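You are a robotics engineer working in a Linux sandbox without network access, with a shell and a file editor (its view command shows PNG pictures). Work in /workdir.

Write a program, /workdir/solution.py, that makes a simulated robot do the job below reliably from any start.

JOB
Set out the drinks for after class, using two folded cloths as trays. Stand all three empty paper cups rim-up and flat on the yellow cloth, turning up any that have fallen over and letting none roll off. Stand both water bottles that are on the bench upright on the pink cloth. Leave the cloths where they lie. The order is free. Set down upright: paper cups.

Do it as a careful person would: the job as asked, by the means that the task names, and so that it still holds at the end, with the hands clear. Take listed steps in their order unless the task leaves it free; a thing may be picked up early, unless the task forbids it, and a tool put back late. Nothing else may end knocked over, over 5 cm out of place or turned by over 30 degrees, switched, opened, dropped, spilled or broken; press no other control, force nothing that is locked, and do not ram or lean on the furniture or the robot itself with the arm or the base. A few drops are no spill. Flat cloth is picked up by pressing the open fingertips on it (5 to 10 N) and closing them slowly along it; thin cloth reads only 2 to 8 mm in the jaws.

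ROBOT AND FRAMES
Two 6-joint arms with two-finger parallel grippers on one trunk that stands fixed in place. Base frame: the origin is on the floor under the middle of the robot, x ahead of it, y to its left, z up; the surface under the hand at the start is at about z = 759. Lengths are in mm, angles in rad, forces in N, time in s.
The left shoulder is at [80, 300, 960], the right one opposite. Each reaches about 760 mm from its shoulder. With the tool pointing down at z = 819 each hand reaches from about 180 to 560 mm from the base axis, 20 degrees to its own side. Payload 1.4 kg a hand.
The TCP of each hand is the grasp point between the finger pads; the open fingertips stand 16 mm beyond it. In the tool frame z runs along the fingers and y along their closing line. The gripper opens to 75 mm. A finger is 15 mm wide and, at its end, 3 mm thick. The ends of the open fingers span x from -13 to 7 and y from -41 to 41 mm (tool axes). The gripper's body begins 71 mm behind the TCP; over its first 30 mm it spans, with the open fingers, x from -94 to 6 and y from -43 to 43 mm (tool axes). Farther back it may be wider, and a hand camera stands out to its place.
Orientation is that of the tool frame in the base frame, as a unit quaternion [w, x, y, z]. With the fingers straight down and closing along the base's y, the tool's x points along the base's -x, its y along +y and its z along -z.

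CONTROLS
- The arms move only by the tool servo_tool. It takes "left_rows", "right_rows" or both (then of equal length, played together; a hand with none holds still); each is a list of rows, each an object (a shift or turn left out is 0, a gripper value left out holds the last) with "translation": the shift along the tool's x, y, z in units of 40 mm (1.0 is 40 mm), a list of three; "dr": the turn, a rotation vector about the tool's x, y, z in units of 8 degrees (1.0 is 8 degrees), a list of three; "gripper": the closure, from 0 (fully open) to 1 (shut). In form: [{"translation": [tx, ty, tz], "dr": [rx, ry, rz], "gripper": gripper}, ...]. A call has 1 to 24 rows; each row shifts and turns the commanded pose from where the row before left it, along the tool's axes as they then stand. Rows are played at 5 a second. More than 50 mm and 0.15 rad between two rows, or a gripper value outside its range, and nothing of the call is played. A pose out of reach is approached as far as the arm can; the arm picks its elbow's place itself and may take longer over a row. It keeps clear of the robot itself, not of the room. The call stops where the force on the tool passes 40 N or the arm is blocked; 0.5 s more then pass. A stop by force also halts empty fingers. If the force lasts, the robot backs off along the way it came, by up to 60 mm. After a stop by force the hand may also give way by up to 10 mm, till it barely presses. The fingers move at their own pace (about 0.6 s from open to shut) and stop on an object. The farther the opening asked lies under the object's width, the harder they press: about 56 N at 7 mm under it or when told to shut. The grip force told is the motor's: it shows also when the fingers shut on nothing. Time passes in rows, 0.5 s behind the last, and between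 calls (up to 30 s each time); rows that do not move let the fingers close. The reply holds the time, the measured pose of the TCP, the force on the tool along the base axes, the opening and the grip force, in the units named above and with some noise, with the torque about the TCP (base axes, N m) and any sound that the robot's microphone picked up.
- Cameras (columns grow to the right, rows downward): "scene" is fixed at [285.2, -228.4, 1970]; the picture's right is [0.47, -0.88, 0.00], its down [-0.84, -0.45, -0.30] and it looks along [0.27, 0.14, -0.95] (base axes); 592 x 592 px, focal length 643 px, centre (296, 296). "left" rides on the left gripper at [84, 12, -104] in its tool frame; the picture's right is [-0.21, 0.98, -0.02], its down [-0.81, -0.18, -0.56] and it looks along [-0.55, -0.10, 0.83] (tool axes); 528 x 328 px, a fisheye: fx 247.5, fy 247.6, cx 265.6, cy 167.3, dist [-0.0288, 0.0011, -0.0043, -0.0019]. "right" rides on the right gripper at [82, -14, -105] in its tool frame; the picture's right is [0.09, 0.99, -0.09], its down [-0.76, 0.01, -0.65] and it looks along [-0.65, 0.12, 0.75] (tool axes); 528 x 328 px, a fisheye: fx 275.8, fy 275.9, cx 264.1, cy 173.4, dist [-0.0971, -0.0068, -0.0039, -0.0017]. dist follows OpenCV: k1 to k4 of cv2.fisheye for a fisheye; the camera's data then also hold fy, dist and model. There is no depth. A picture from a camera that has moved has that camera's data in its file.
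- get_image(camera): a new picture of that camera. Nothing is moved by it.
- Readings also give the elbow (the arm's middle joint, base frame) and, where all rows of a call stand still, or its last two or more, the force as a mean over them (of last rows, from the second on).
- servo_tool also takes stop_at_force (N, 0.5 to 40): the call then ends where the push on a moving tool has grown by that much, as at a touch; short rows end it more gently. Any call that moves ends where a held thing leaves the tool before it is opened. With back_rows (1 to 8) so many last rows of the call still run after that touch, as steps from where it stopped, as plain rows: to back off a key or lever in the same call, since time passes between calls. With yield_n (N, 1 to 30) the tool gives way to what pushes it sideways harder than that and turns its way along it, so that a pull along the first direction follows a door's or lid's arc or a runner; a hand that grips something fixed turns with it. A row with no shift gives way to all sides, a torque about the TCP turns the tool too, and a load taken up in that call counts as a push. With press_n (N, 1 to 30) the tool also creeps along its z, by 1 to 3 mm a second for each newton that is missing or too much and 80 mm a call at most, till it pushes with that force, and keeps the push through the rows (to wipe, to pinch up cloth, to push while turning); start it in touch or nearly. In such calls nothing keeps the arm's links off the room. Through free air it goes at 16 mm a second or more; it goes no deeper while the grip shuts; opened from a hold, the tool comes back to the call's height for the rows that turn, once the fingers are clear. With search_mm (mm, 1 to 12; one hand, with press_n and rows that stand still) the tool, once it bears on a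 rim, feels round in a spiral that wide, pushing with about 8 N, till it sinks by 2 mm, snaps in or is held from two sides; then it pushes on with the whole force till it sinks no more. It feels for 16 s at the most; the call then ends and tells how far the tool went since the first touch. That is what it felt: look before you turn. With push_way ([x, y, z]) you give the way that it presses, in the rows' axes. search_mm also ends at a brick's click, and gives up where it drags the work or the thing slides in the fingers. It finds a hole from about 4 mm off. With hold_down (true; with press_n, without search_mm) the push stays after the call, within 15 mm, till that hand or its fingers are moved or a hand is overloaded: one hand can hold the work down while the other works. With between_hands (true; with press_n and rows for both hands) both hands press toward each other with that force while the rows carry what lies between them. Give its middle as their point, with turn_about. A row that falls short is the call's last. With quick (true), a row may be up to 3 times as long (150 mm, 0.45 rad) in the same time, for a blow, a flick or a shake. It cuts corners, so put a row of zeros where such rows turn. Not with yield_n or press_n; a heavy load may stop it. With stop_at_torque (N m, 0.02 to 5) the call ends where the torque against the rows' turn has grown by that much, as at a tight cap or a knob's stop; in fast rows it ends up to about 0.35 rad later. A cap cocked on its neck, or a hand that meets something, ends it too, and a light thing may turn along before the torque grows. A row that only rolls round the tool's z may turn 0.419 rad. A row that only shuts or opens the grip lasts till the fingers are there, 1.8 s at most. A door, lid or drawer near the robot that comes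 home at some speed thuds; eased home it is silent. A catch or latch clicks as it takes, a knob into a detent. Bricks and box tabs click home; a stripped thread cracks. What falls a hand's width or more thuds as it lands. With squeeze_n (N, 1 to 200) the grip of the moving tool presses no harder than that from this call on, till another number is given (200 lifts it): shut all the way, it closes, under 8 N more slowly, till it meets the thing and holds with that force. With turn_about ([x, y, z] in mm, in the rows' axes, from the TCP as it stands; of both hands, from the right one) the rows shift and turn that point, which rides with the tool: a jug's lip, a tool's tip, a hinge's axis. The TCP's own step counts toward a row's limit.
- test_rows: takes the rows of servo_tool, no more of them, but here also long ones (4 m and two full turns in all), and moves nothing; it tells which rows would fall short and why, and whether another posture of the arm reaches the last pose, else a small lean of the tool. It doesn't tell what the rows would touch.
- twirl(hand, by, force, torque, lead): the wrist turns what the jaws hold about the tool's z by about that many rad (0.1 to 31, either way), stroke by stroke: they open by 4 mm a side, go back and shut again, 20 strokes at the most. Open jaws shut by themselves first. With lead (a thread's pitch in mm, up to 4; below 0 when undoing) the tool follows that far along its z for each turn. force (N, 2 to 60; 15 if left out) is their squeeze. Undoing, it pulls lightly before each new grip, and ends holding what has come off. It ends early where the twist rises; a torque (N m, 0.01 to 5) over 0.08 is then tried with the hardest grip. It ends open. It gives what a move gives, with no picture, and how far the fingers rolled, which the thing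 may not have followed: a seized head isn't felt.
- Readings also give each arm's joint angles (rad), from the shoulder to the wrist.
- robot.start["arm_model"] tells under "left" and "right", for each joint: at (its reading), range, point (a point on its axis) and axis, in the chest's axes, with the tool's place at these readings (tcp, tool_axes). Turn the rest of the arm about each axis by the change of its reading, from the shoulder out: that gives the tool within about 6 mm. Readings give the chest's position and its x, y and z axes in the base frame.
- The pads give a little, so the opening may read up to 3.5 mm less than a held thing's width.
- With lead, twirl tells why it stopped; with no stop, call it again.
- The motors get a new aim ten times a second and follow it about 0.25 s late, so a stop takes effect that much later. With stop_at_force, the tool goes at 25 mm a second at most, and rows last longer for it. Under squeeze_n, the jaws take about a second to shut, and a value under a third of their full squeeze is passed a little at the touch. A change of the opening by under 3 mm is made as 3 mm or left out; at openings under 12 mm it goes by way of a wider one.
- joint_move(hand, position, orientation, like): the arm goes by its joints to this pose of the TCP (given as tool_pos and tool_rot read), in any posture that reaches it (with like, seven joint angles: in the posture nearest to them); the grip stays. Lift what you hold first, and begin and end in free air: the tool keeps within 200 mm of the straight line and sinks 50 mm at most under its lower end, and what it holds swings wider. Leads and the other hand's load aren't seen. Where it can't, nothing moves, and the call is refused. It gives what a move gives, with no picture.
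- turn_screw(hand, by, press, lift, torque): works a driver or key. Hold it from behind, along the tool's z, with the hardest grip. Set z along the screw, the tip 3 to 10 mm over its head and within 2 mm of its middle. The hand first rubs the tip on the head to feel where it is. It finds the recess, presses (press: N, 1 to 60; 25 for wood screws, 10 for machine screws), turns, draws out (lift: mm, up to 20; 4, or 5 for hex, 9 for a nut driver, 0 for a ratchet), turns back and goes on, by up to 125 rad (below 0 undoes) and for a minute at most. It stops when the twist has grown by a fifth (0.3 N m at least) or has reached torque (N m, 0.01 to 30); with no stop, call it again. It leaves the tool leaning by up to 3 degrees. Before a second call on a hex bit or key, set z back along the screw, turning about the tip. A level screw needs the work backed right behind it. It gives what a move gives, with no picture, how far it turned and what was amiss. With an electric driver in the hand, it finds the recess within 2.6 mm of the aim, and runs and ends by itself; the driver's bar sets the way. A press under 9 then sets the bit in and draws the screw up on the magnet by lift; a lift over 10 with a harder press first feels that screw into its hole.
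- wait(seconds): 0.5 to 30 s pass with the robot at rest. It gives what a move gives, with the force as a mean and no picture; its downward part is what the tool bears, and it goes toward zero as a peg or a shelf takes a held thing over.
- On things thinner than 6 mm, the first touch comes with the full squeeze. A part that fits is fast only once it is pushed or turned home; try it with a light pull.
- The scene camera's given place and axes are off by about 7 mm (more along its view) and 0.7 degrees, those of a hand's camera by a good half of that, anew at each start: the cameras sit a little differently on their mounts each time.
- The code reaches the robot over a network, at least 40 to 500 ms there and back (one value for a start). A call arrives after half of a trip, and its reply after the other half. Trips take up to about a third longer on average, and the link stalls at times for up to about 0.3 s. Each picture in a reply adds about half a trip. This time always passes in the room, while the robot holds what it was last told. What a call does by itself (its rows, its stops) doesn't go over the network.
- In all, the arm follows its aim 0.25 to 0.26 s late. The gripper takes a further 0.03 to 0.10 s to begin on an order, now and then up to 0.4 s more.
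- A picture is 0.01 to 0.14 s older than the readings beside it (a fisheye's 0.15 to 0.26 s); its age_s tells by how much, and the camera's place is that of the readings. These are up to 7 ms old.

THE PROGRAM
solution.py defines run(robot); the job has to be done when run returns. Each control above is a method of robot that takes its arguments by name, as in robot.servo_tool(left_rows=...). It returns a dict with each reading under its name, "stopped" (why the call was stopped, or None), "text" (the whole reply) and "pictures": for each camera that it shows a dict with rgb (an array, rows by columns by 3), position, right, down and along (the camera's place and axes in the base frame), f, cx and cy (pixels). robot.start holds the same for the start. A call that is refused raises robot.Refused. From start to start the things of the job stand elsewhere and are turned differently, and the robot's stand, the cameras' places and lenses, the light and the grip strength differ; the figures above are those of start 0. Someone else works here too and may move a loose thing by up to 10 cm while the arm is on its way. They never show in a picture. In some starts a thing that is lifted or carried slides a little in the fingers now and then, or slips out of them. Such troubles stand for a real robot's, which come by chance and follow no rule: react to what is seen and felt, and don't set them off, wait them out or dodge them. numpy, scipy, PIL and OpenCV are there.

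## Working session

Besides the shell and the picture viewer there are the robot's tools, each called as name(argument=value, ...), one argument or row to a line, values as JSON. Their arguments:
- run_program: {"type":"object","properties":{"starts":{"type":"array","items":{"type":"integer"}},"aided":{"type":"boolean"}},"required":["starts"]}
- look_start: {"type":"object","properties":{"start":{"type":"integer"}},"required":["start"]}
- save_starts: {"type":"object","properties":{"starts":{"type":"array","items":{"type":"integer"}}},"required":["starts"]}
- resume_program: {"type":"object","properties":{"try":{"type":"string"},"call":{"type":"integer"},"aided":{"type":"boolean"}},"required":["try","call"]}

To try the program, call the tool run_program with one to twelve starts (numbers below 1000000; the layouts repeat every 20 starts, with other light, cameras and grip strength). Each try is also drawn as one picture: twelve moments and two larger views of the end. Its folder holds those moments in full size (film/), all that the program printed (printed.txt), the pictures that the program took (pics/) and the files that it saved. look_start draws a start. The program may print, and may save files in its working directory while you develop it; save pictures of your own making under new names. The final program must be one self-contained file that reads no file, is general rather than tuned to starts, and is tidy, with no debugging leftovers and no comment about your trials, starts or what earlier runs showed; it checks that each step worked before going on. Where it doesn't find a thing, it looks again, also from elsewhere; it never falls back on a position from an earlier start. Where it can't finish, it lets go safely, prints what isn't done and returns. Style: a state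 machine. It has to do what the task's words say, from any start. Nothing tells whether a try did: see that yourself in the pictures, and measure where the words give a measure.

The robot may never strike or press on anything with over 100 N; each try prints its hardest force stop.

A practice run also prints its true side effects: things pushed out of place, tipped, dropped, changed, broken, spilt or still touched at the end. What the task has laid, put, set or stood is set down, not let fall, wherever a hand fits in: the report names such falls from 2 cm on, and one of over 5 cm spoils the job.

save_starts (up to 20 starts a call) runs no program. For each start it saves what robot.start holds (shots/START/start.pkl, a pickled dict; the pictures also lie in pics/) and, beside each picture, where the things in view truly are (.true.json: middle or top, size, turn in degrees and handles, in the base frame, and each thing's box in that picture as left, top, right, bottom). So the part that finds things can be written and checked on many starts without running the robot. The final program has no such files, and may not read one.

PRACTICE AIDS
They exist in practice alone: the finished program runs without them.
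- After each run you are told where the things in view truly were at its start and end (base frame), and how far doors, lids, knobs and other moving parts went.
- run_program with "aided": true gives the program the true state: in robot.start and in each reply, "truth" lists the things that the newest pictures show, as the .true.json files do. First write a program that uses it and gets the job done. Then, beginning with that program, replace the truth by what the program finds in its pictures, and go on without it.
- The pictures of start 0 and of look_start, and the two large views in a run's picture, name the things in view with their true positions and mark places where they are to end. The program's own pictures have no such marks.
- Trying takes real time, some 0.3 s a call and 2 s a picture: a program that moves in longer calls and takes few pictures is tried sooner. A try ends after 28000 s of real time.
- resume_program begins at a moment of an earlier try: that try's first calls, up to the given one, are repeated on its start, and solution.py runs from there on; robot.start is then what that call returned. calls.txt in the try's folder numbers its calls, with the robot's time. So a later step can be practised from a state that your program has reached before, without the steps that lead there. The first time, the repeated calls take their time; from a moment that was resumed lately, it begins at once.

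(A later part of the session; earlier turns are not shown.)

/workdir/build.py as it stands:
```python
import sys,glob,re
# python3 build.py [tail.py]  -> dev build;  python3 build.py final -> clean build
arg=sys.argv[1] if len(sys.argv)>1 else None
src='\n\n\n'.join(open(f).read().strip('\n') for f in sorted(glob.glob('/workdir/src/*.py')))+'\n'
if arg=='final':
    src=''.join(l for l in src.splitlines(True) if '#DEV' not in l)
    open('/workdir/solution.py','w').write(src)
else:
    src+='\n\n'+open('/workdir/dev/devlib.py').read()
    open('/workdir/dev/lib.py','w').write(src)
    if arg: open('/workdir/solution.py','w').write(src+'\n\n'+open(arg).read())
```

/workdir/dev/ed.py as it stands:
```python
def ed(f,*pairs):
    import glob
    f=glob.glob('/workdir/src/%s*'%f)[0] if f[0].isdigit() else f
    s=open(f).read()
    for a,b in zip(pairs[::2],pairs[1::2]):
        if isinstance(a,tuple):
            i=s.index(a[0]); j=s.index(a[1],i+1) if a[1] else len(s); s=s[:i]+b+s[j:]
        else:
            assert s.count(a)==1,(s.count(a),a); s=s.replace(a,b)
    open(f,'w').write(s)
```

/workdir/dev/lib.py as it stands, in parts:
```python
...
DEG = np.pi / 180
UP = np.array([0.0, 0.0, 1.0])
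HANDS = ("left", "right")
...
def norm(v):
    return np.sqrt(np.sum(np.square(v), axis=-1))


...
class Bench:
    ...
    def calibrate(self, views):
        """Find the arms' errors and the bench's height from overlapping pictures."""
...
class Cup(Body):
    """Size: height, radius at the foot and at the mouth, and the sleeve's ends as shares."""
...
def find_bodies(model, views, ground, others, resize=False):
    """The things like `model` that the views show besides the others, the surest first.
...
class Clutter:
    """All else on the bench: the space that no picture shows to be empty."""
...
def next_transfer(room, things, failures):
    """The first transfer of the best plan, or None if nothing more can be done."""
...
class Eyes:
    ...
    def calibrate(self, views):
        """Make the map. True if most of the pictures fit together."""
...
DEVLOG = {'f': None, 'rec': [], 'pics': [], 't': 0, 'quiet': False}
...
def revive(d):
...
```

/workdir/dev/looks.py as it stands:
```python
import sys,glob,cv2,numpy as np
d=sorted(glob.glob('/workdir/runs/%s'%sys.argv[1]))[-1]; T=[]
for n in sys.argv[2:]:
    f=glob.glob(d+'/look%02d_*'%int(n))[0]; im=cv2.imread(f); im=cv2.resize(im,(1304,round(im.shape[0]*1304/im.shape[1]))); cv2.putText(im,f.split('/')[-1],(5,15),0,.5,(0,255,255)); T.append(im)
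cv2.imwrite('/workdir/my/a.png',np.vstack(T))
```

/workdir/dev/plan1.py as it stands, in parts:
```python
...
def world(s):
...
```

run_program(
  starts=[9,118,111,105,116,0,101,113,102,104,106,112],
  aided=true,
)

```text
start 9: the program ran to its end; ended at 648 s after 383 calls; force stops 0; side effects: none; picture: runs/016_start9/film.png
truly, at the start (base frame, mm): paper cup middle [566.0, 345.0, 791.0], turned 54.0 degrees; folded cleaning cloth middle [345.0, 411.0, 763.0]; paper cup middle [743.0, -114.0, 792.0], turned -168.0 degrees; paper cup middle [672.0, 120.0, 810.0], turned -128.0 degrees; water bottle middle [651.0, 309.0, 860.0], turned 16.0 degrees; folded cleaning cloth middle [392.0, 94.0, 763.0]; water bottle middle [670.0, -20.0, 860.0], turned -7.0 degrees; chalk block middle [591.0, -309.0, 796.0], turned -42.0 degrees; sponge middle [674.0, -506.0, 770.0]; lid middle [670.0, -20.0, 963.0], turned -7.0 degrees; plate post middle [591.0, 810.0, 838.0], turned -132.0 degrees
truly, at the end (base frame, mm): paper cup middle [298.0, 394.0, 824.0], turned -59.0 degrees; folded cleaning cloth middle [345.0, 411.0, 761.0]; paper cup middle [407.0, 380.0, 824.0], turned -88.0 degrees; paper cup middle [370.0, 477.0, 825.0], turned -111.0 degrees; water bottle middle [398.0, 133.0, 871.0], turned -15.0 degrees; folded cleaning cloth middle [392.0, 93.0, 762.0]; water bottle middle [387.0, 50.0, 868.0], turned 69.0 degrees; lid middle [398.0, 133.0, 975.0], turned -15.0 degrees; lid middle [387.0, 43.0, 971.0], turned 69.0 degrees; chalk block middle [591.0, -309.0, 796.0], turned -42.0 degrees
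truly, parts that move: silver collar handle turns from 0 (shut) to 42 (open) degrees: -0 at the start, -0 to -0 on the way, -0 at the end; silver collar handle turns from 0 (shut) to 42 (open) degrees: -0 at the start, -0 to -0 on the way, -0 at the end; silver collar handle turns from 0 (shut) to 42 (open) degrees: -0 at the start, -0 to -0 on the way, -0 at the end; silver collar handle turns from 0 (shut) to 42 (open) degrees: 0 at the start, 0 to 0 on the way, 0 at the end; cream box front latch turns from 0 (shut) to 100 (open) degrees: 30 at the start, 30 to 30 on the way, 30 at the end; silver collar handle turns from 0 (shut) to 42 (open) degrees: -0 at the start, -0 to -0 on the way, -0 at the end; grey lid handle slides from 0 (shut) to 12 (open) mm: -0 at the start, -0 to -0 on the way, -0 at the end; silver collar handle turns from 0 (shut) to 42 (open) degrees: -0 at the start, -0 to -0 on the way, -0 at the end
Done: 3 of 3 cups stand on the yellow cloth.
Done: 2 of 2 bottles stand on the pink cloth.
END [('c', 1.5, 2), ('c', 0.5, -1), ('b', 3.9, 22), ('c', 1.4, 1), ('b', 0.4, 19)]
transfers 6 surveys 2 stops 0 real 1141 cpu 106

start 118: the program ran to its end; ended at 656 s after 423 calls; force stops 0; side effects: none; picture: runs/016_start118/film.png
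truly, at the start (base frame, mm): paper cup middle [817.0, 92.0, 799.0], turned -71.0 degrees; folded cleaning cloth middle [562.0, 232.0, 771.0]; paper cup middle [453.0, -370.0, 799.0], turned -46.0 degrees; paper cup middle [613.0, -186.0, 821.0], turned 67.0 degrees; water bottle middle [731.0, 53.0, 868.0], turned -109.0 degrees; folded cleaning cloth middle [378.0, -39.0, 771.0]; water bottle middle [553.0, -256.0, 868.0], turned -34.0 degrees; chalk block middle [340.0, -355.0, 804.0], turned -22.0 degrees; lid middle [553.0, -256.0, 971.0], turned -34.0 degrees; storage box middle [656.0, -432.0, 840.0], turned 72.0 degrees; cream box front latch middle [704.0, -283.0, 913.0], turned to 30.0 degrees (shut 0.0, open 100.0); grey lid handle middle [382.0, -628.0, 778.0], slid to -0.0 (shut 0.0, open 12.0); box lid middle [382.0, -628.0, 772.0], turned -80.0 degrees; cream box rear latch middle [606.0, -589.0, 903.0], turned to 80.0 degrees (shut 0.0, open 100.0); silver collar handle middle [754.0, -196.0, 773.0], turned to -0.0 degrees (shut 0.0, open 42.0); spring collar middle [747.0, -175.0, 770.0], turned 143.0 degrees
truly, at the end (base frame, mm): paper cup middle [610.0, 243.0, 837.0], turned -80.0 degrees; folded cleaning cloth middle [562.0, 232.0, 769.0]; paper cup middle [506.0, 272.0, 835.0], turned 97.0 degrees; paper cup middle [530.0, 170.0, 837.0], turned 149.0 degrees; water bottle middle [362.0, -3.0, 879.0], turned -174.0 degrees; folded cleaning cloth middle [378.0, -39.0, 769.0]; water bottle middle [390.0, -83.0, 876.0], turned 40.0 degrees; chalk block middle [340.0, -355.0, 804.0], turned -22.0 degrees; lid middle [388.0, -88.0, 979.0], turned 40.0 degrees; cream box rear latch middle [606.0, -589.0, 903.0], turned to 80.0 degrees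 (shut 0.0, open 100.0); grey lid handle middle [382.0, -628.0, 778.0], slid to -0.0 (shut 0.0, open 12.0); box lid middle [382.0, -628.0, 772.0], turned -80.0 degrees; storage box middle [656.0, -432.0, 840.0], turned 72.0 degrees; cream box front latch middle [704.0, -283.0, 913.0], turned to 30.0 degrees (shut 0.0, open 100.0); lid middle [359.0, 1.0, 983.0], turned -174.0 degrees; sponge middle [126.0, -560.0, 777.0]
truly, parts that move: cream box front latch turns from 0 (shut) to 100 (open) degrees: 30 at the start, 30 to 30 on the way, 30 at the end; grey lid handle slides from 0 (shut) to 12 (open) mm: -0 at the start, -0 to -0 on the way, -0 at the end; cream box rear latch turns from 0 (shut) to 100 (open) degrees: 80 at the start, 80 to 80 on the way, 80 at the end; silver collar handle turns from 0 (shut) to 42 (open) degrees: -0 at the start, -0 to -0 on the way, -0 at the end; silver collar handle turns from 0 (shut) to 42 (open) degrees: -0 at the start, -0 to -0 on the way, -0 at the end; silver collar handle turns from 0 (shut) to 42 (open) degrees: -0 at the start, -0 to -0 on the way, -0 at the end; silver collar handle turns from 0 (shut) to 42 (open) degrees: -0.1 at the start, -0.1 to -0.1 on the way, -0.1 at the end; silver collar handle turns from 0 (shut) to 42 (open) degrees: 0 at the start, 0 to 0 on the way, 0 at the end
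Done: 3 of 3 cups stand on the yellow cloth.
Done: 2 of 2 bottles stand on the pink cloth.
END [('b', 2.3, 20), ('c', 0.6, 1), ('b', 3.2, 18), ('c', 1.9, 4), ('c', 2.1, 3)]
transfers 7 surveys 2 stops 0 real 1237 cpu 110

start 111: the program did not end by itself; ended at 573 s after 382 calls; force stops 0; side effects: none; picture: runs/016_start111/film.png
truly, at the start (base frame, mm): paper cup middle [620.0, 285.0, 789.0], turned -16.0 degrees; folded cleaning cloth middle [463.0, 407.0, 760.0]; paper cup middle [438.0, -82.0, 789.0], turned -82.0 degrees; paper cup middle [626.0, 36.0, 806.0], turned 87.0 degrees; water bottle middle [670.0, 133.0, 857.0], turned -73.0 degrees; folded cleaning cloth middle [439.0, 78.0, 760.0]; water bottle middle [527.0, -71.0, 857.0], turned -65.0 degrees; lid middle [527.0, -71.0, 961.0], turned -65.0 degrees; chalk block middle [673.0, -239.0, 771.0], turned -19.0 degrees; lid middle [670.0, 133.0, 961.0], turned -73.0 degrees; silver collar handle middle [829.0, 305.0, 773.0], turned to -0.0 degrees (shut 0.0, open 42.0); spring collar middle [822.0, 325.0, 768.0], turned 145.0 degrees; sponge middle [766.0, -535.0, 767.0]
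truly, at the end (base frame, mm): paper cup middle [529.0, 383.0, 822.0], turned -98.0 degrees; folded cleaning cloth middle [463.0, 407.0, 759.0]; paper cup middle [481.0, 474.0, 821.0], turned -138.0 degrees; paper cup middle [422.0, 385.0, 821.0], turned 148.0 degrees; water bottle middle [471.0, 102.0, 870.0], turned -108.0 degrees; folded cleaning cloth middle [439.0, 78.0, 759.0]; water bottle middle [403.0, 50.0, 866.0], turned -1.0 degrees; lid middle [470.0, 100.0, 974.0], turned -108.0 degrees; lid middle [398.0, 47.0, 969.0], turned -1.0 degrees
truly, parts that move: silver collar handle turns from 0 (shut) to 42 (open) degrees: -0 at the start, -0 to -0 on the way, -0 at the end; silver collar handle turns from 0 (shut) to 42 (open) degrees: -0 at the start, -0 to -0 on the way, -0 at the end; silver collar handle turns from 0 (shut) to 42 (open) degrees: -0 at the start, -0 to -0 on the way, -0 at the end; cream box front latch turns from 0 (shut) to 100 (open) degrees: 30 at the start, 30 to 30 on the way, 30 at the end; silver collar handle turns from 0 (shut) to 42 (open) degrees: -0 at the start, -0 to -0 on the way, -0 at the end; silver collar handle turns from 0 (shut) to 42 (open) degrees: 0 at the start, 0 to 0 on the way, 0 at the end

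start 105: the program ran to its end; ended at 720 s after 426 calls; force stops 0; side effects: none; picture: runs/016_start105/film.png
truly, at the start (base frame, mm): paper cup middle [696.0, -5.0, 790.0], turned -9.0 degrees; folded cleaning cloth middle [335.0, -134.0, 763.0]; paper cup middle [454.0, -131.0, 806.0], turned -129.0 degrees; paper cup middle [639.0, -152.0, 806.0], turned -147.0 degrees; water bottle middle [588.0, 17.0, 860.0], turned -73.0 degrees; folded cleaning cloth middle [407.0, 342.0, 763.0]; water bottle middle [501.0, -204.0, 860.0], turned -126.0 degrees; lid middle [501.0, -204.0, 963.0], turned -126.0 degrees; chalk block middle [548.0, -444.0, 796.0], turned -9.0 degrees; lid middle [588.0, 17.0, 963.0], turned -73.0 degrees; cream box front latch middle [803.0, -257.0, 905.0], turned to 30.0 degrees (shut 0.0, open 100.0); sponge middle [537.0, -685.0, 769.0]; silver collar handle middle [781.0, 144.0, 776.0], turned to -0.0 degrees (shut 0.0, open 42.0); spring collar middle [778.0, 165.0, 770.0], turned 137.0 degrees
truly, at the end (base frame, mm): paper cup middle [281.0, -172.0, 821.0], turned 75.0 degrees; folded cleaning cloth middle [335.0, -133.0, 761.0]; paper cup middle [308.0, -72.0, 819.0], turned -100.0 degrees; paper cup middle [384.0, -147.0, 821.0], turned -132.0 degrees; water bottle middle [371.0, 326.0, 871.0], turned -38.0 degrees; folded cleaning cloth middle [408.0, 342.0, 761.0]; water bottle middle [449.0, 357.0, 868.0], turned -31.0 degrees; lid middle [372.0, 324.0, 975.0], turned -38.0 degrees; lid middle [454.0, 358.0, 971.0], turned -31.0 degrees; chalk block middle [548.0, -444.0, 796.0], turned -9.0 degrees
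truly, parts that move: cream box front latch turns from 0 (shut) to 100 (open) degrees: 30 at the start, 30 to 30 on the way, 30 at the end; silver collar handle turns from 0 (shut) to 42 (open) degrees: -0 at the start, -0 to -0 on the way, -0 at the end; silver collar handle turns from 0 (shut) to 42 (open) degrees: -0 at the start, -0 to -0 on the way, -0 at the end; silver collar handle turns from 0 (shut) to 42 (open) degrees: -0 at the start, -0 to -0 on the way, -0 at the end; silver collar handle turns from 0 (shut) to 42 (open) degrees: -0 at the start, -0 to -0 on the way, -0 at the end; silver collar handle turns from 0 (shut) to 42 (open) degrees: 0 at the start, 0 to 0 on the way, 0 at the end; grey lid handle slides from 0 (shut) to 12 (open) mm: -0 at the start, -0 to -0 on the way, -0 at the end; silver collar handle turns from 0 (shut) to 42 (open) degrees: -0 at the start, -0 to -0 on the way, -0 at the end
Done: 3 of 3 cups stand on the yellow cloth.
Done: 2 of 2 bottles stand on the pink cloth.
END [('b', 2.4, 19), ('c', 1.7, 4), ('b', 1.2, 21), ('c', 2.5, 1), ('c', 1.6, 6)]
transfers 7 surveys 2 stops 0 real 1359 cpu 125

start 116: the program ran to its end; ended at 645 s after 430 calls; force stops 0; side effects: none; picture: runs/016_start116/film.png
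truly, at the start (base frame, mm): paper cup middle [550.0, 122.0, 802.0], turned -13.0 degrees; folded cleaning cloth middle [409.0, -89.0, 772.0]; paper cup middle [697.0, -377.0, 802.0], turned -108.0 degrees; paper cup middle [623.0, -37.0, 817.0], turned -52.0 degrees; water bottle middle [639.0, 140.0, 869.0], turned -11.0 degrees; folded cleaning cloth middle [402.0, 215.0, 772.0]; water bottle middle [617.0, -283.0, 869.0], turned 121.0 degrees; lid middle [617.0, -283.0, 973.0], turned 121.0 degrees; chalk block middle [588.0, -494.0, 783.0], turned 16.0 degrees; lid middle [639.0, 140.0, 973.0], turned -11.0 degrees
truly, at the end (base frame, mm): paper cup middle [449.0, -34.0, 832.0], turned 24.0 degrees; folded cleaning cloth middle [410.0, -89.0, 771.0]; paper cup middle [421.0, -136.0, 831.0], turned -36.0 degrees; paper cup middle [348.0, -56.0, 830.0], turned -7.0 degrees; water bottle middle [381.0, 181.0, 881.0], turned -15.0 degrees; folded cleaning cloth middle [402.0, 215.0, 771.0]; water bottle middle [429.0, 250.0, 878.0], turned -97.0 degrees; lid middle [431.0, 254.0, 981.0], turned -97.0 degrees; lid middle [382.0, 183.0, 985.0], turned -15.0 degrees; chalk block middle [588.0, -494.0, 783.0], turned 16.0 degrees
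truly, parts that move: silver collar handle turns from 0 (shut) to 42 (open) degrees: -0 at the start, -0 to -0 on the way, -0 at the end; silver collar handle turns from 0 (shut) to 42 (open) degrees: -0 at the start, -0 to -0 on the way, -0 at the end; silver collar handle turns from 0 (shut) to 42 (open) degrees: -0 at the start, -0 to -0 on the way, -0 at the end; silver collar handle turns from 0 (shut) to 42 (open) degrees: -0 at the start, -0 to -0 on the way, -0 at the end; cream box front latch turns from 0 (shut) to 100 (open) degrees: 30 at the start, 30 to 30 on the way, 30 at the end; silver collar handle turns from 0 (shut) to 42 (open) degrees: 0 at the start, 0 to 0 on the way, 0 at the end; grey lid handle slides from 0 (shut) to 12 (open) mm: -0 at the start, -0 to -0 on the way, -0 at the end
Done: 3 of 3 cups stand on the yellow cloth.
Done: 2 of 2 bottles stand on the pink cloth.
END [('c', 1.2, 2), ('c', 1.4, 2), ('b', 2.2, 18), ('b', 0.9, 18), ('c', 2.5, 4)]
transfers 7 surveys 2 stops 0 real 1252 cpu 123

start 0: the program ran to its end; ended at 891 s after 507 calls; force stops 0; side effects: none; picture: runs/016_start0/film.png
truly, at the start (base frame, mm): paper cup middle [582.0, -20.0, 816.0], turned 87.0 degrees; folded cleaning cloth middle [460.0, 22.0, 768.0]; paper cup middle [634.0, -396.0, 798.0], turned 18.0 degrees; paper cup middle [653.0, -93.0, 813.0], turned 178.0 degrees; water bottle middle [601.0, 50.0, 865.0], turned 80.0 degrees; folded cleaning cloth middle [520.0, 257.0, 768.0]; water bottle middle [650.0, -276.0, 865.0], turned 143.0 degrees; chalk block middle [556.0, -451.0, 778.0], turned -48.0 degrees; lid middle [650.0, -276.0, 968.0], turned 143.0 degrees; lid middle [601.0, 50.0, 968.0], turned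 80.0 degrees; silver collar handle middle [787.0, 176.0, 781.0], turned to -0.0 degrees (shut 0.0, open 42.0); spring collar middle [783.0, 197.0, 776.0], turned 139.0 degrees
truly, at the end (base frame, mm): paper cup middle [509.0, 71.0, 829.0], turned 83.0 degrees; folded cleaning cloth middle [461.0, 22.0, 767.0]; paper cup middle [411.0, 23.0, 829.0], turned 129.0 degrees; paper cup middle [504.0, -33.0, 828.0], turned -156.0 degrees; water bottle middle [509.0, 294.0, 878.0], turned 103.0 degrees; folded cleaning cloth middle [520.0, 257.0, 767.0]; water bottle middle [533.0, 207.0, 873.0], turned 13.0 degrees; lid middle [510.0, 292.0, 982.0], turned 103.0 degrees; lid middle [534.0, 203.0, 976.0], turned 13.0 degrees; chalk block middle [556.0, -451.0, 778.0], turned -48.0 degrees
truly, parts that move: silver collar handle turns from 0 (shut) to 42 (open) degrees: -0 at the start, -0 to -0 on the way, -0 at the end; silver collar handle turns from 0 (shut) to 42 (open) degrees: -0 at the start, -0 to -0 on the way, -0 at the end; silver collar handle turns from 0 (shut) to 42 (open) degrees: -0 at the start, -0 to -0 on the way, -0 at the end; silver collar handle turns from 0 (shut) to 42 (open) degrees: 0 at the start, 0 to 0 on the way, 0 at the end; silver collar handle turns from 0 (shut) to 42 (open) degrees: -0 at the start, -0 to -0 on the way, -0 at the end; cream box front latch turns from 0 (shut) to 100 (open) degrees: 30 at the start, 30 to 30 on the way, 30 at the end; grey lid handle slides from 0 (shut) to 12 (open) mm: -0 at the start, -0 to -0 on the way, -0 at the end; cream box rear latch turns from 0 (shut) to 100 (open) degrees: 80 at the start, 80 to 80 on the way, 80 at the end
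Done: 3 of 3 cups stand on the yellow cloth.
Done: 2 of 2 bottles stand on the pink cloth.
END [('b', 1.2, 21), ('c', 1.6, 2), ('b', 2.7, 17), ('c', 1.4, 2), ('c', 1.4, -1)]
transfers 8 surveys 3 stops 0 real 1533 cpu 127

start 101: the program did not end by itself; ended at 641 s after 410 calls; force stops 0; side effects: none; picture: runs/016_start101/film.png
truly, at the start (base frame, mm): paper cup middle [545.0, 320.0, 800.0], turned 73.0 degrees; folded cleaning cloth middle [384.0, 350.0, 770.0]; paper cup middle [567.0, -121.0, 800.0], turned 76.0 degrees; paper cup middle [694.0, 39.0, 819.0], turned 77.0 degrees; water bottle middle [627.0, 261.0, 867.0], turned 13.0 degrees; folded cleaning cloth middle [438.0, -28.0, 770.0]; water bottle middle [681.0, -143.0, 867.0], turned -138.0 degrees; chalk block middle [626.0, -353.0, 781.0], turned 0.0 degrees; lid middle [681.0, -143.0, 971.0], turned -138.0 degrees; plate post middle [644.0, 759.0, 846.0], turned -43.0 degrees
truly, at the end (base frame, mm): paper cup middle [335.0, 343.0, 834.0], turned -179.0 degrees; folded cleaning cloth middle [385.0, 350.0, 769.0]; paper cup middle [423.0, 407.0, 834.0], turned -168.0 degrees; paper cup middle [436.0, 299.0, 834.0], turned 138.0 degrees; water bottle middle [415.0, 5.0, 879.0], turned -68.0 degrees; folded cleaning cloth middle [438.0, -28.0, 769.0]; water bottle middle [464.0, -69.0, 875.0], turned -113.0 degrees; lid middle [466.0, -74.0, 979.0], turned -113.0 degrees; chalk block middle [626.0, -353.0, 781.0], turned 0.0 degrees; lid middle [412.0, 1.0, 982.0], turned -68.0 degrees
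truly, parts that move: silver collar handle turns from 0 (shut) to 42 (open) degrees: -0 at the start, -0 to -0 on the way, -0 at the end; silver collar handle turns from 0 (shut) to 42 (open) degrees: -0 at the start, -0 to -0 on the way, -0 at the end; silver collar handle turns from 0 (shut) to 42 (open) degrees: 0 at the start, 0 to 0 on the way, 0 at the end; cream box front latch turns from 0 (shut) to 100 (open) degrees: 30 at the start, 30 to 30 on the way, 30 at the end; silver collar handle turns from 0 (shut) to 42 (open) degrees: -0 at the start, -0 to -0 on the way, -0 at the end; silver collar handle turns from 0 (shut) to 42 (open) degrees: -0 at the start, -0 to -0 on the way, -0 at the end; grey lid handle slides from 0 (shut) to 12 (open) mm: -0 at the start, -0 to -0 on the way, -0 at the end
Done: 3 of 3 cups stand on the yellow cloth.
Done: 2 of 2 bottles stand on the pink cloth.
END [('c', 1.0, 1), ('c', 1.5, -1), ('c', 1.0, 1), ('b', 2.8, 17), ('b', 2.6, 18)]
transfers 5 surveys 3 stops 0 real 919 cpu 64

start 113: the program ran to its end; ended at 794 s after 533 calls; force stops 0; side effects: none; picture: runs/016_start113/film.png
truly, at the start (base frame, mm): paper cup middle [729.0, 231.0, 826.0], turned 174.0 degrees; folded cleaning cloth middle [446.0, 27.0, 779.0]; paper cup middle [458.0, -136.0, 804.0], turned -149.0 degrees; paper cup middle [724.0, 23.0, 825.0], turned -21.0 degrees; water bottle middle [653.0, 250.0, 876.0], turned 167.0 degrees; folded cleaning cloth middle [481.0, 360.0, 779.0]; water bottle middle [503.0, -215.0, 876.0], turned -146.0 degrees; lid middle [503.0, -215.0, 979.0], turned -146.0 degrees; chalk block middle [655.0, -325.0, 789.0], turned -35.0 degrees; lid middle [653.0, 250.0, 979.0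], turned 167.0 degrees; sponge middle [618.0, -600.0, 786.0]
truly, at the end (base frame, mm): paper cup middle [462.0, 92.0, 841.0], turned 108.0 degrees; folded cleaning cloth middle [446.0, 27.0, 778.0]; paper cup middle [506.0, 3.0, 841.0], turned 26.0 degrees; paper cup middle [405.0, 8.0, 841.0], turned -73.0 degrees; water bottle middle [492.0, 322.0, 888.0], turned 172.0 degrees; folded cleaning cloth middle [481.0, 360.0, 778.0]; water bottle middle [470.0, 408.0, 884.0], turned -77.0 degrees; lid middle [470.0, 412.0, 987.0], turned -77.0 degrees; lid middle [490.0, 322.0, 991.0], turned 172.0 degrees; chalk block middle [655.0, -325.0, 789.0], turned -35.0 degrees; sponge middle [618.0, -600.0, 786.0]
truly, parts that move: silver collar handle turns from 0 (shut) to 42 (open) degrees: -0 at the start, -0 to -0 on the way, -0 at the end; silver collar handle turns from 0 (shut) to 42 (open) degrees: -0 at the start, -0 to -0 on the way, -0 at the end; silver collar handle turns from 0 (shut) to 42 (open) degrees: -0 at the start, -0 to -0 on the way, -0 at the end; silver collar handle turns from 0 (shut) to 42 (open) degrees: -0 at the start, -0 to -0 on the way, -0 at the end; cream box front latch turns from 0 (shut) to 100 (open) degrees: 30 at the start, 30 to 30 on the way, 30 at the end; grey lid handle slides from 0 (shut) to 12 (open) mm: -0 at the start, -0 to -0 on the way, -0 at the end; silver collar handle turns from 0 (shut) to 42 (open) degrees: 0 at the start, 0 to 0 on the way, 0 at the end; silver collar handle turns from 0 (shut) to 42 (open) degrees: -0 at the start, -0 to -0 on the way, -0 at the end
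Done: 3 of 3 cups stand on the yellow cloth.
Done: 2 of 2 bottles stand on the pink cloth.
END [('b', 1.4, 17), ('b', 2.2, 18), ('c', 0.8, 7), ('c', 1.2, 8), ('c', 1.3, 6)]
transfers 7 surveys 4 stops 0 real 1325 cpu 95

start 102: the program ran to its end; ended at 686 s after 417 calls; force stops 0; side effects: none; picture: runs/016_start102/film.png
truly, at the start (base frame, mm): paper cup middle [675.0, 181.0, 793.0], turned 8.0 degrees; folded cleaning cloth middle [438.0, 408.0, 765.0]; paper cup middle [614.0, -279.0, 793.0], turned 48.0 degrees; paper cup middle [602.0, -5.0, 813.0], turned -2.0 degrees; water bottle middle [562.0, 224.0, 862.0], turned 84.0 degrees; folded cleaning cloth middle [444.0, 2.0, 765.0]; water bottle middle [504.0, -176.0, 862.0], turned 46.0 degrees; chalk block middle [479.0, -420.0, 786.0], turned 5.0 degrees; lid middle [504.0, -176.0, 966.0], turned 46.0 degrees; lid middle [562.0, 224.0, 966.0], turned 84.0 degrees; cream box front latch middle [755.0, -149.0, 908.0], turned to 30.0 degrees (shut 0.0, open 100.0); grey lid handle middle [761.0, -483.0, 773.0], slid to -0.0 (shut 0.0, open 12.0); box lid middle [761.0, -483.0, 767.0], turned -40.0 degrees; silver collar handle middle [801.0, 167.0, 779.0], turned to -0.0 degrees (shut 0.0, open 42.0); spring collar middle [799.0, 188.0, 773.0], turned 132.0 degrees; sponge middle [579.0, -696.0, 772.0]
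truly, at the end (base frame, mm): paper cup middle [398.0, 388.0, 828.0], turned 52.0 degrees; folded cleaning cloth middle [438.0, 408.0, 764.0]; paper cup middle [506.0, 397.0, 828.0], turned 179.0 degrees; paper cup middle [442.0, 482.0, 827.0], turned 35.0 degrees; water bottle middle [464.0, 37.0, 874.0], turned 58.0 degrees; folded cleaning cloth middle [444.0, 2.0, 764.0]; water bottle middle [422.0, -42.0, 871.0], turned 97.0 degrees; chalk block middle [479.0, -420.0, 786.0], turned 5.0 degrees; lid middle [420.0, -44.0, 974.0], turned 97.0 degrees; lid middle [464.0, 38.0, 978.0], turned 58.0 degrees
truly, parts that move: cream box front latch turns from 0 (shut) to 100 (open) degrees: 30 at the start, 30 to 30 on the way, 30 at the end; grey lid handle slides from 0 (shut) to 12 (open) mm: -0 at the start, -0 to -0 on the way, -0 at the end; silver collar handle turns from 0 (shut) to 42 (open) degrees: -0 at the start, -0 to -0 on the way, -0 at the end; silver collar handle turns from 0 (shut) to 42 (open) degrees: -0 at the start, -0 to -0 on the way, -0 at the end; silver collar handle turns from 0 (shut) to 42 (open) degrees: -0 at the start, -0 to -0 on the way, -0 at the end; silver collar handle turns from 0 (shut) to 42 (open) degrees: -0 at the start, -0 to -0 on the way, -0 at the end; silver collar handle turns from 0 (shut) to 42 (open) degrees: 0 at the start, 0 to 0 on the way, 0 at the end
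Done: 3 of 3 cups stand on the yellow cloth.
Done: 2 of 2 bottles stand on the pink cloth.
END [('c', 0.9, -1), ('b', 0.5, 16), ('c', 1.2, 10), ('b', 1.5, 14), ('c', 1.6, 4)]
transfers 7 surveys 2 stops 0 real 1306 cpu 124

start 104: the program ran to its end; ended at 730 s after 424 calls; force stops 0; side effects: none; picture: runs/016_start104/film.png
truly, at the start (base frame, mm): paper cup middle [532.0, 184.0, 808.0], turned -98.0 degrees; folded cleaning cloth middle [405.0, -23.0, 777.0]; paper cup middle [741.0, -182.0, 807.0], turned -137.0 degrees; paper cup middle [658.0, -15.0, 821.0], turned 168.0 degrees; water bottle middle [633.0, 156.0, 874.0], turned 84.0 degrees; folded cleaning cloth middle [472.0, 404.0, 777.0]; water bottle middle [660.0, -120.0, 874.0], turned -3.0 degrees; chalk block middle [616.0, -280.0, 788.0], turned 44.0 degrees; lid middle [633.0, 156.0, 978.0], turned 84.0 degrees; lid middle [660.0, -120.0, 978.0], turned -3.0 degrees; silver collar handle middle [789.0, 260.0, 790.0], turned to -0.0 degrees (shut 0.0, open 42.0); spring collar middle [784.0, 281.0, 785.0], turned 139.0 degrees; sponge middle [653.0, -646.0, 784.0]
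truly, at the end (base frame, mm): paper cup middle [337.0, -6.0, 835.0], turned -44.0 degrees; folded cleaning cloth middle [406.0, -23.0, 776.0]; paper cup middle [436.0, 40.0, 836.0], turned 176.0 degrees; paper cup middle [430.0, -69.0, 835.0], turned -170.0 degrees; water bottle middle [486.0, 371.0, 887.0], turned 103.0 degrees; folded cleaning cloth middle [473.0, 404.0, 776.0]; water bottle middle [452.0, 446.0, 882.0], turned 90.0 degrees; lid middle [450.0, 451.0, 986.0], turned 90.0 degrees; lid middle [484.0, 375.0, 990.0], turned 103.0 degrees; chalk block middle [616.0, -280.0, 788.0], turned 44.0 degrees
truly, parts that move: silver collar handle turns from 0 (shut) to 42 (open) degrees: -0 at the start, -0 to -0 on the way, -0 at the end; silver collar handle turns from 0 (shut) to 42 (open) degrees: -0 at the start, -0 to -0 on the way, -0 at the end; silver collar handle turns from 0 (shut) to 42 (open) degrees: -0 at the start, -0 to -0 on the way, -0 at the end; silver collar handle turns from 0 (shut) to 42 (open) degrees: 0 at the start, 0 to 0 on the way, 0 at the end; silver collar handle turns from 0 (shut) to 42 (open) degrees: -0 at the start, -0 to -0 on the way, -0 at the end; cream box front latch turns from 0 (shut) to 100 (open) degrees: 30 at the start, 30 to 30 on the way, 30 at the end; grey lid handle slides from 0 (shut) to 12 (open) mm: -0 at the start, -0 to -0 on the way, -0 at the end; silver collar handle turns from 0 (shut) to 42 (open) degrees: -0 at the start, -0 to -0 on the way, -0 at the end
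Done: 3 of 3 cups stand on the yellow cloth.
Done: 2 of 2 bottles stand on the pink cloth.
END [('c', 1.4, -1), ('b', 2.4, 20), ('b', 3.6, 21), ('c', 0.9, -3), ('c', 2.7, -1)]
transfers 7 surveys 2 stops 0 real 1348 cpu 116

start 106: the program ran to its end; ended at 883 s after 494 calls; force stops 0; side effects: none; picture: runs/016_start106/film.png
truly, at the start (base frame, mm): 
truly, at the end (base frame, mm): 
truly, parts that move: cream box front latch turns from 0 (shut) to 100 (open) degrees: 30 at the start, 30 to 30 on the way, 30 at the end; silver collar handle turns from 0 (shut) to 42 (open) degrees: -0 at the start, -0 to -0 on the way, -0 at the end; silver collar handle turns from 0 (shut) to 42 (open) degrees: -0 at the start, -0 to -0 on the way, -0 at the end; silver collar handle turns from 0 (shut) to 42 (open) degrees: -0 at the start, -0 to -0 on the way, -0 at the end; silver collar handle turns from 0 (shut) to 42 (open) degrees: 0 at the start, 0 to 0 on the way, 0 at the end
Done: 3 of 3 cups stand on the yellow cloth.
Done: 2 of 2 bottles stand on the pink cloth.
END [('b', 2.4, 15), ('b', 1.9, 18), ('c', 2.0, -1), ('c', 0.0, 0), ('c', 2.2, 4)]
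transfers 8 surveys 3 stops 0 real 1443 cpu 106

start 112: the program ran to its end; ended at 862 s after 466 calls; force stops 0; side effects: none; picture: runs/016_start112/film.png
truly, at the start (base frame, mm): 
truly, at the end (base frame, mm): 
truly, parts that move: cream box front latch turns from 0 (shut) to 100 (open) degrees: 30 at the start, 30 to 30 on the way, 30 at the end; silver collar handle turns from 0 (shut) to 42 (open) degrees: -0 at the start, -0 to -0 on the way, -0 at the end; silver collar handle turns from 0 (shut) to 42 (open) degrees: -0 at the start, -0 to -0 on the way, -0 at the end; silver collar handle turns from 0 (shut) to 42 (open) degrees: -0 at the start, -0 to -0 on the way, -0 at the end; silver collar handle turns from 0 (shut) to 42 (open) degrees: 0 at the start, 0 to 0 on the way, 0 at the end
Done: 3 of 3 cups stand on the yellow cloth.
Done: 2 of 2 bottles stand on the pink cloth.
END [('c', 0.8, 7), ('b', 0.6, 18), ('b', 2.8, 21), ('c', 1.6, 1), ('c', 2.1, 7)]
transfers 8 surveys 2 stops 0 real 1553 cpu 128
```

```bash
cd /workdir; dmesg 2>/dev/null | grep -i -e oom -e killed | tail -5; cat /sys/fs/cgroup/memory.events 2>/dev/null; ls runs/016_start111 | head -30 | tr '\n' ' '; tail -3 runs/016_start111/log.txt; tail -3 runs/016_start111/calls.txt; cat runs/016_start111/printed.txt; ls -la runs/016_start101/job*; free -m
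```

```text
calls.txt film film.png log.txt look01_reach.jpg look02_reach.jpg look03_lift.jpg look04_carry.jpg look05_let_go.jpg look06_withdraw.jpg look07_reach.jpg look08_reach.jpg look09_lift.jpg look10_carry.jpg look11_let_go.jpg look12_withdraw.jpg look13_reach.jpg look14_reach.jpg look15_lift.jpg look16_carry.jpg look17_carry.jpg look18_let_go.jpg look19_withdraw.jpg look20_reach.jpg look21_reach.jpg look22_lift.jpg look23_carry.jpg look24_let_go.jpg look25_withdraw.jpg look26_reach.jpg [566] down [ 3.16 -0.5   3.66]
[568] unloaded [ 3.45 -0.73  2.73]
[568] == let_go
380 567.9 s servo_tool
381 570.0 s servo_tool
382 572.4 s servo_tool
-rw-r--r-- 1 agent agent 79298457 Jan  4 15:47 runs/016_start101/job.pkl.gz
               total        used        free      shared  buff/cache   available
Mem:            3984         396        2983          13         840        3588
Swap:              0           0           0
```

```bash
cd /workdir && python3 dev/sum.py '016*' | grep -v '] T ' | cut -c1-260
```

```text
## 016_start0
[8] == survey
let_go ERR [6. 4. 2.] tilt 0  look 17
[553] reach bottle [3.82 -6.29 0.14] 3.65 tilt 2.33 low 6.19 share 0.88 0.88 like 0.85 reach ERR [ 5. -7.  1.] tilt 3 [560] reach cup [-2.41 0.75 -0.41] 3.11 tilt 3.46 low -1.83 share 0.21 0.21 like 0  look 38
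[560] NOTE doubt cup [652.86 -93.55 813.45]
reach ERR [ 3. -4.  1.] tilt 3 [560] == retire
[568] == survey
[693] survey cup [0.23 6.09 -3.76] 5.9 tilt 5.73 low -6.28 share 0.12 0.12 like 0 
[762] == survey
## 016_start9
[8] == survey
[431] lift cup [8.89 -2.2 2.32] 1.09 tilt 83.99 low 29.19 share 0.9 0.9 like 1.0 lift ERR [-0. -0.  0.] tilt 84  look 27
[518] == survey
## 016_start101
[8] == survey
[196] reach bottle [-6.46 -12.97 3.07] 7.93 tilt 7.73 low -0.59 share 0.62 0.78 like 0.35 reach ERR [ -6. -13.   5.] tilt 0 [196] NOTE shifted bottle [626.97 261.15 868.44] [-6.46 -12.97 3.07]
[201] reach bottle [6.08 12.8 -1.53] 8.0 tilt 0.44 low 1.04 share 0.63 0.8 like 1.0 reach ERR [-0. -0.  3.] tilt 0 [201] NOTE shifted bottle [620.51 248.18 871.51] [6.08 12.8 -1.53]
[351] == survey
carry ERR [1. 2. 5.] tilt 5  look 28
[520] == survey
## 016_start102
[8] == survey
reach ERR [2. 4. 2.] tilt 0  look 20
carry ERR [0. 1. 7.] tilt 3  look 28
[423] let_go bottle [-4.05 -8.12 -4.65] 1.33 tilt 2.12 low 8.0 share 0.84 0.84 like 0.78 let_go ERR [0. 2. 2.] tilt 2  look 29
[558] == survey
## 016_start104
[8] == survey
reach ERR [5. 0. 2.] tilt 3 reach ERR [5. 1. 2.] tilt 3 lift ERR [5. 1. 2.] tilt 3 [425] carry cup [2.41 0.08 -5.99] 9.45 tilt 91.9 low 20.26 share 0.6 0.6 like 0.56 carry ERR [ 2. -0. -0.] tilt 90  look 28
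reach ERR [5. 1. 2.] tilt 3 reach ERR [5. 1. 2.] tilt 3 lift ERR [5. 1. 2.] tilt 3 carry ERR [7. 2. 2.] tilt 3 [602] == survey
## 016_start105
[8] == survey
[598] == survey
## 016_start106
[9] == survey
[167] reach cup [-0.09 -0.11 -0.91] 6.12 tilt 129.81 low 77.08 share 0.68 0.68 like 0.95 
[167] reach cup [-0.09 -0.11 -0.91] 6.12 tilt 129.81 low 77.08 share 0.68 0.68 like 0.95 
[188] == retire
[194] == survey
[312] survey cup [0.41 -0.11 0.14] 4.67 tilt 131.95 low 76.5 share 0.23 0.23 like 0 
[373] withdraw cup [-6.74 -1.74 -3. ] 6.24 tilt 0.43 low -0.0 share 0.77 0.77 like 0.92 
[383] reach cup [-6.84 -1.6 -3.05] 6.17 tilt 0.41 low -0.04 share 0.77 0.77 like 0.92 
[389] reach cup [-6.78 -1.5 -3. ] 6.21 tilt 0.4 low 0.01 share 0.8 0.8 like 0.92 
[404] lift cup [-6.72 -1.59 -3.01] 6.32 tilt 0.26 low 0.08 share 0.8 0.8 like 0.93 
[412] carry cup [-7.04 -1.9 -2.76] 6.3 tilt 0.28 low 0.32 share 0.79 0.79 like 0.9 
[433] withdraw cup [-7.16 -1.8 -2.96] 5.95 tilt 0.64 low -0.08 share 0.77 0.77 like 0.81 
[442] reach cup [-6.91 -1.55 -2.99] 6.17 tilt 0.43 low -0.0 share 0.83 0.83 like 0.9 
[448] reach cup [-6.89 -1.73 -3.04] 6.06 tilt 0.53 low -0.1 share 0.84 0.84 like 0.91 reach ERR [0. 0. 2.] tilt 0 [461] lift cup [-6.97 -1.51 -2.97] 6.11 tilt 0.5 low -0.02 share 0.84 0.84 like 0.94 lift ERR [0. 1. 2.] tilt 0 [467] carry cup [-7.28 -1.48 -2.98
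[495] withdraw cup [-7.03 -1.72 -2.85] 6.18 tilt 0.4 low 0.16 share 0.76 0.76 like 0.84 
[503] reach cup [-6.8 -1.46 -2.87] 6.6 tilt 0.06 low 0.32 share 0.79 0.79 like 0.86 
[509] reach cup [-6.92 -1.35 -2.72] 6.39 tilt 0.22 low 0.39 share 0.79 0.79 like 0.75 
[509] reach cup [-6.92 -1.35 -2.72] 6.39 tilt 0.22 low 0.39 share 0.79 0.79 like 0.75 
[744] == survey
## 016_start111
[8] == survey
[209] lift cup [-17.27 -2.26 -0.27] 1.6 tilt 82.74 low -1.17 share 0.7 0.79 like 0.86 lift ERR [0. 2. 1.] tilt 83 [209] NOTE shifted cup [438.36 -79.93 789.18] [-17.27 -2.26 -0.27]
[411] NOTE doubt cup [481.8 476. 821.78]
[411] == retire
[417] == survey
## 016_start112
[9] == survey
[474] let_go cup [7.49 -0.61 -2.85] 0.71 tilt 82.55 low -0.42 share 0.84 0.84 like 0.79 let_go ERR [-0. -1.  0.] tilt 82  look 29
[604] lift cup [-4.3 -3.15 0.29] 6.11 tilt 88.79 low 21.32 share 0.57 0.57 like 0.55  look 39
[722] == survey
## 016_start113
[8] == survey
reach ERR [ 0. -1. -5.] tilt 0 reach ERR [ 0. -1. -5.] tilt 0 [150] lift bottle [-0.01 1.8 8.45] 1.76 tilt 1.67 low 28.71 share 0.74 0.74 like 0 lift ERR [-1. -0.  2.] tilt 1  look 3
[168] == retire
[173] == survey
[503] reach cup [-5.84 -2.13 4.4 ] 12.04 tilt 12.21 low 0.13 share 0.17 0.25 like 0  look 30
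[503] NOTE doubt cup [728.32 231.08 825.25]
[503] == retire
[509] == survey
[620] survey cup [-0.09 -1.43 -4.62] 5.23 tilt 5.14 low -6.45 share 0.13 0.13 like 0 
[674] == survey
## 016_start116
[8] == survey
carry ERR [ 1. -1.  5.] tilt 2  look 23
[444] lift cup [-3.95 0.33 0.02] 6.64 tilt 87.73 low 19.75 share 0.58 0.58 like 0.14 lift ERR [-5. -4.  1.] tilt 82  look 34
[525] == survey
## 016_start118
[8] == survey
carry ERR [-0. -2.  8.] tilt 1  look 22
[507] == survey
```

```bash
cd /workdir && python3 - <<'E'
import sys; sys.path.insert(0,'dev')
from ed import ed
ed('50','''    FROM_EDGE, APART = (-6.5, 0.0), (2.0, 8.0)       # on the cloth: at least, and better
''','''    FROM_EDGE, APART = (-6.5, 0.0), (2.0, 8.0)       # on the cloth: at least, and better
    MOST_TILT = 4.5 * DEG
''',
'''    FROM_EDGE, APART = (12.0, 20.0), (10.0, 17.0)    # near the soft edge, a bottle topples
''','''    FROM_EDGE, APART = (10.0, 16.0), (10.0, 24.0)    # near the soft edge, a bottle topples
    MOST_TILT = 6.5 * DEG
''')
ed('70','thing.tilt < 4 * DEG','thing.tilt < thing.MOST_TILT')
ed('80','share + likeness > 0.7','share + likeness > 0.55',
'''            elif norm(seen.middle - thing.middle) > (13 if thing.tilt < 0.5 else 6):
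''','''            elif norm(seen.middle - thing.middle) > 6 and not 3 * DEG < seen.tilt < 0.5:
''')
E
python3 build.py; cat > dev/mem1.py <<'E'
import sys,resource,tracemalloc; sys.path.insert(0,'/workdir/dev')
from plan1 import *
DEVLOG['quiet']=True
rss=lambda:resource.getrusage(0).ru_maxrss//1024
print('base',rss())
tracemalloc.start()
def T(name,f):
    tracemalloc.reset_peak(); a=tracemalloc.get_traced_memory()[0]; t=time.time(); r=f(); print(name,(tracemalloc.get_traced_memory()[1]-a)>>20,'MB',round(time.time()-t,1),'s'); return r
room,things=world('014-2_a'); T('plan',lambda:next_transfer(room,things,0)); print(rss())
J=revive('/workdir/runs/016_start105'); views=J['pics'][0][5]; things=J['pics'][0][4]; B=J['bench']; room=J['room']
print('views',len(views),sum(a.nbytes for v in views for a in v.__dict__.values() if isinstance(a,np.ndarray))>>20)
T('clutter',lambda:Clutter(views,B,room.cloths.values(),things))
T('find',lambda:find_bodies(Cup(UP,UP,Cup.SIZE),views,room.ground,[],True))
T('cal',lambda:B.calibrate([v for v in views if v.camera in HANDS]))
E
python3 dev/mem1.py; python3 dev/looks.py 016_start106 1 2; grep STOCK runs/016_start106/log.txt
```

```text
base 92
plan 32 MB 24.8 s
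136
views 25 81
clutter 48 MB 1.4 s
find 5 MB 6.9 s
cal 140 MB 15.8 s
[126]    STOCK [('b', 613, 62, 869, 0), ('b', 421, -299, 868, 0), ('c', 690, 104, 821, 0), ('c', 559, -188, 821, 0), ('c', 507, -243, 908, 135)]
[312]    STOCK [('b', 613, 62, 869, 0), ('b', 421, -299, 868, 0), ('c', 690, 104, 821, 0), ('c', 559, -190, 821, 0), ('c', 484, -265, 824, 7)]
[880]    STOCK [('b', 355, -124, 877, 2), ('b', 364, -36, 880, 2), ('c', 481, 254, 836, 2), ('c', 565, 326, 836, 0), ('c', 461, 358, 834, 2)]
```

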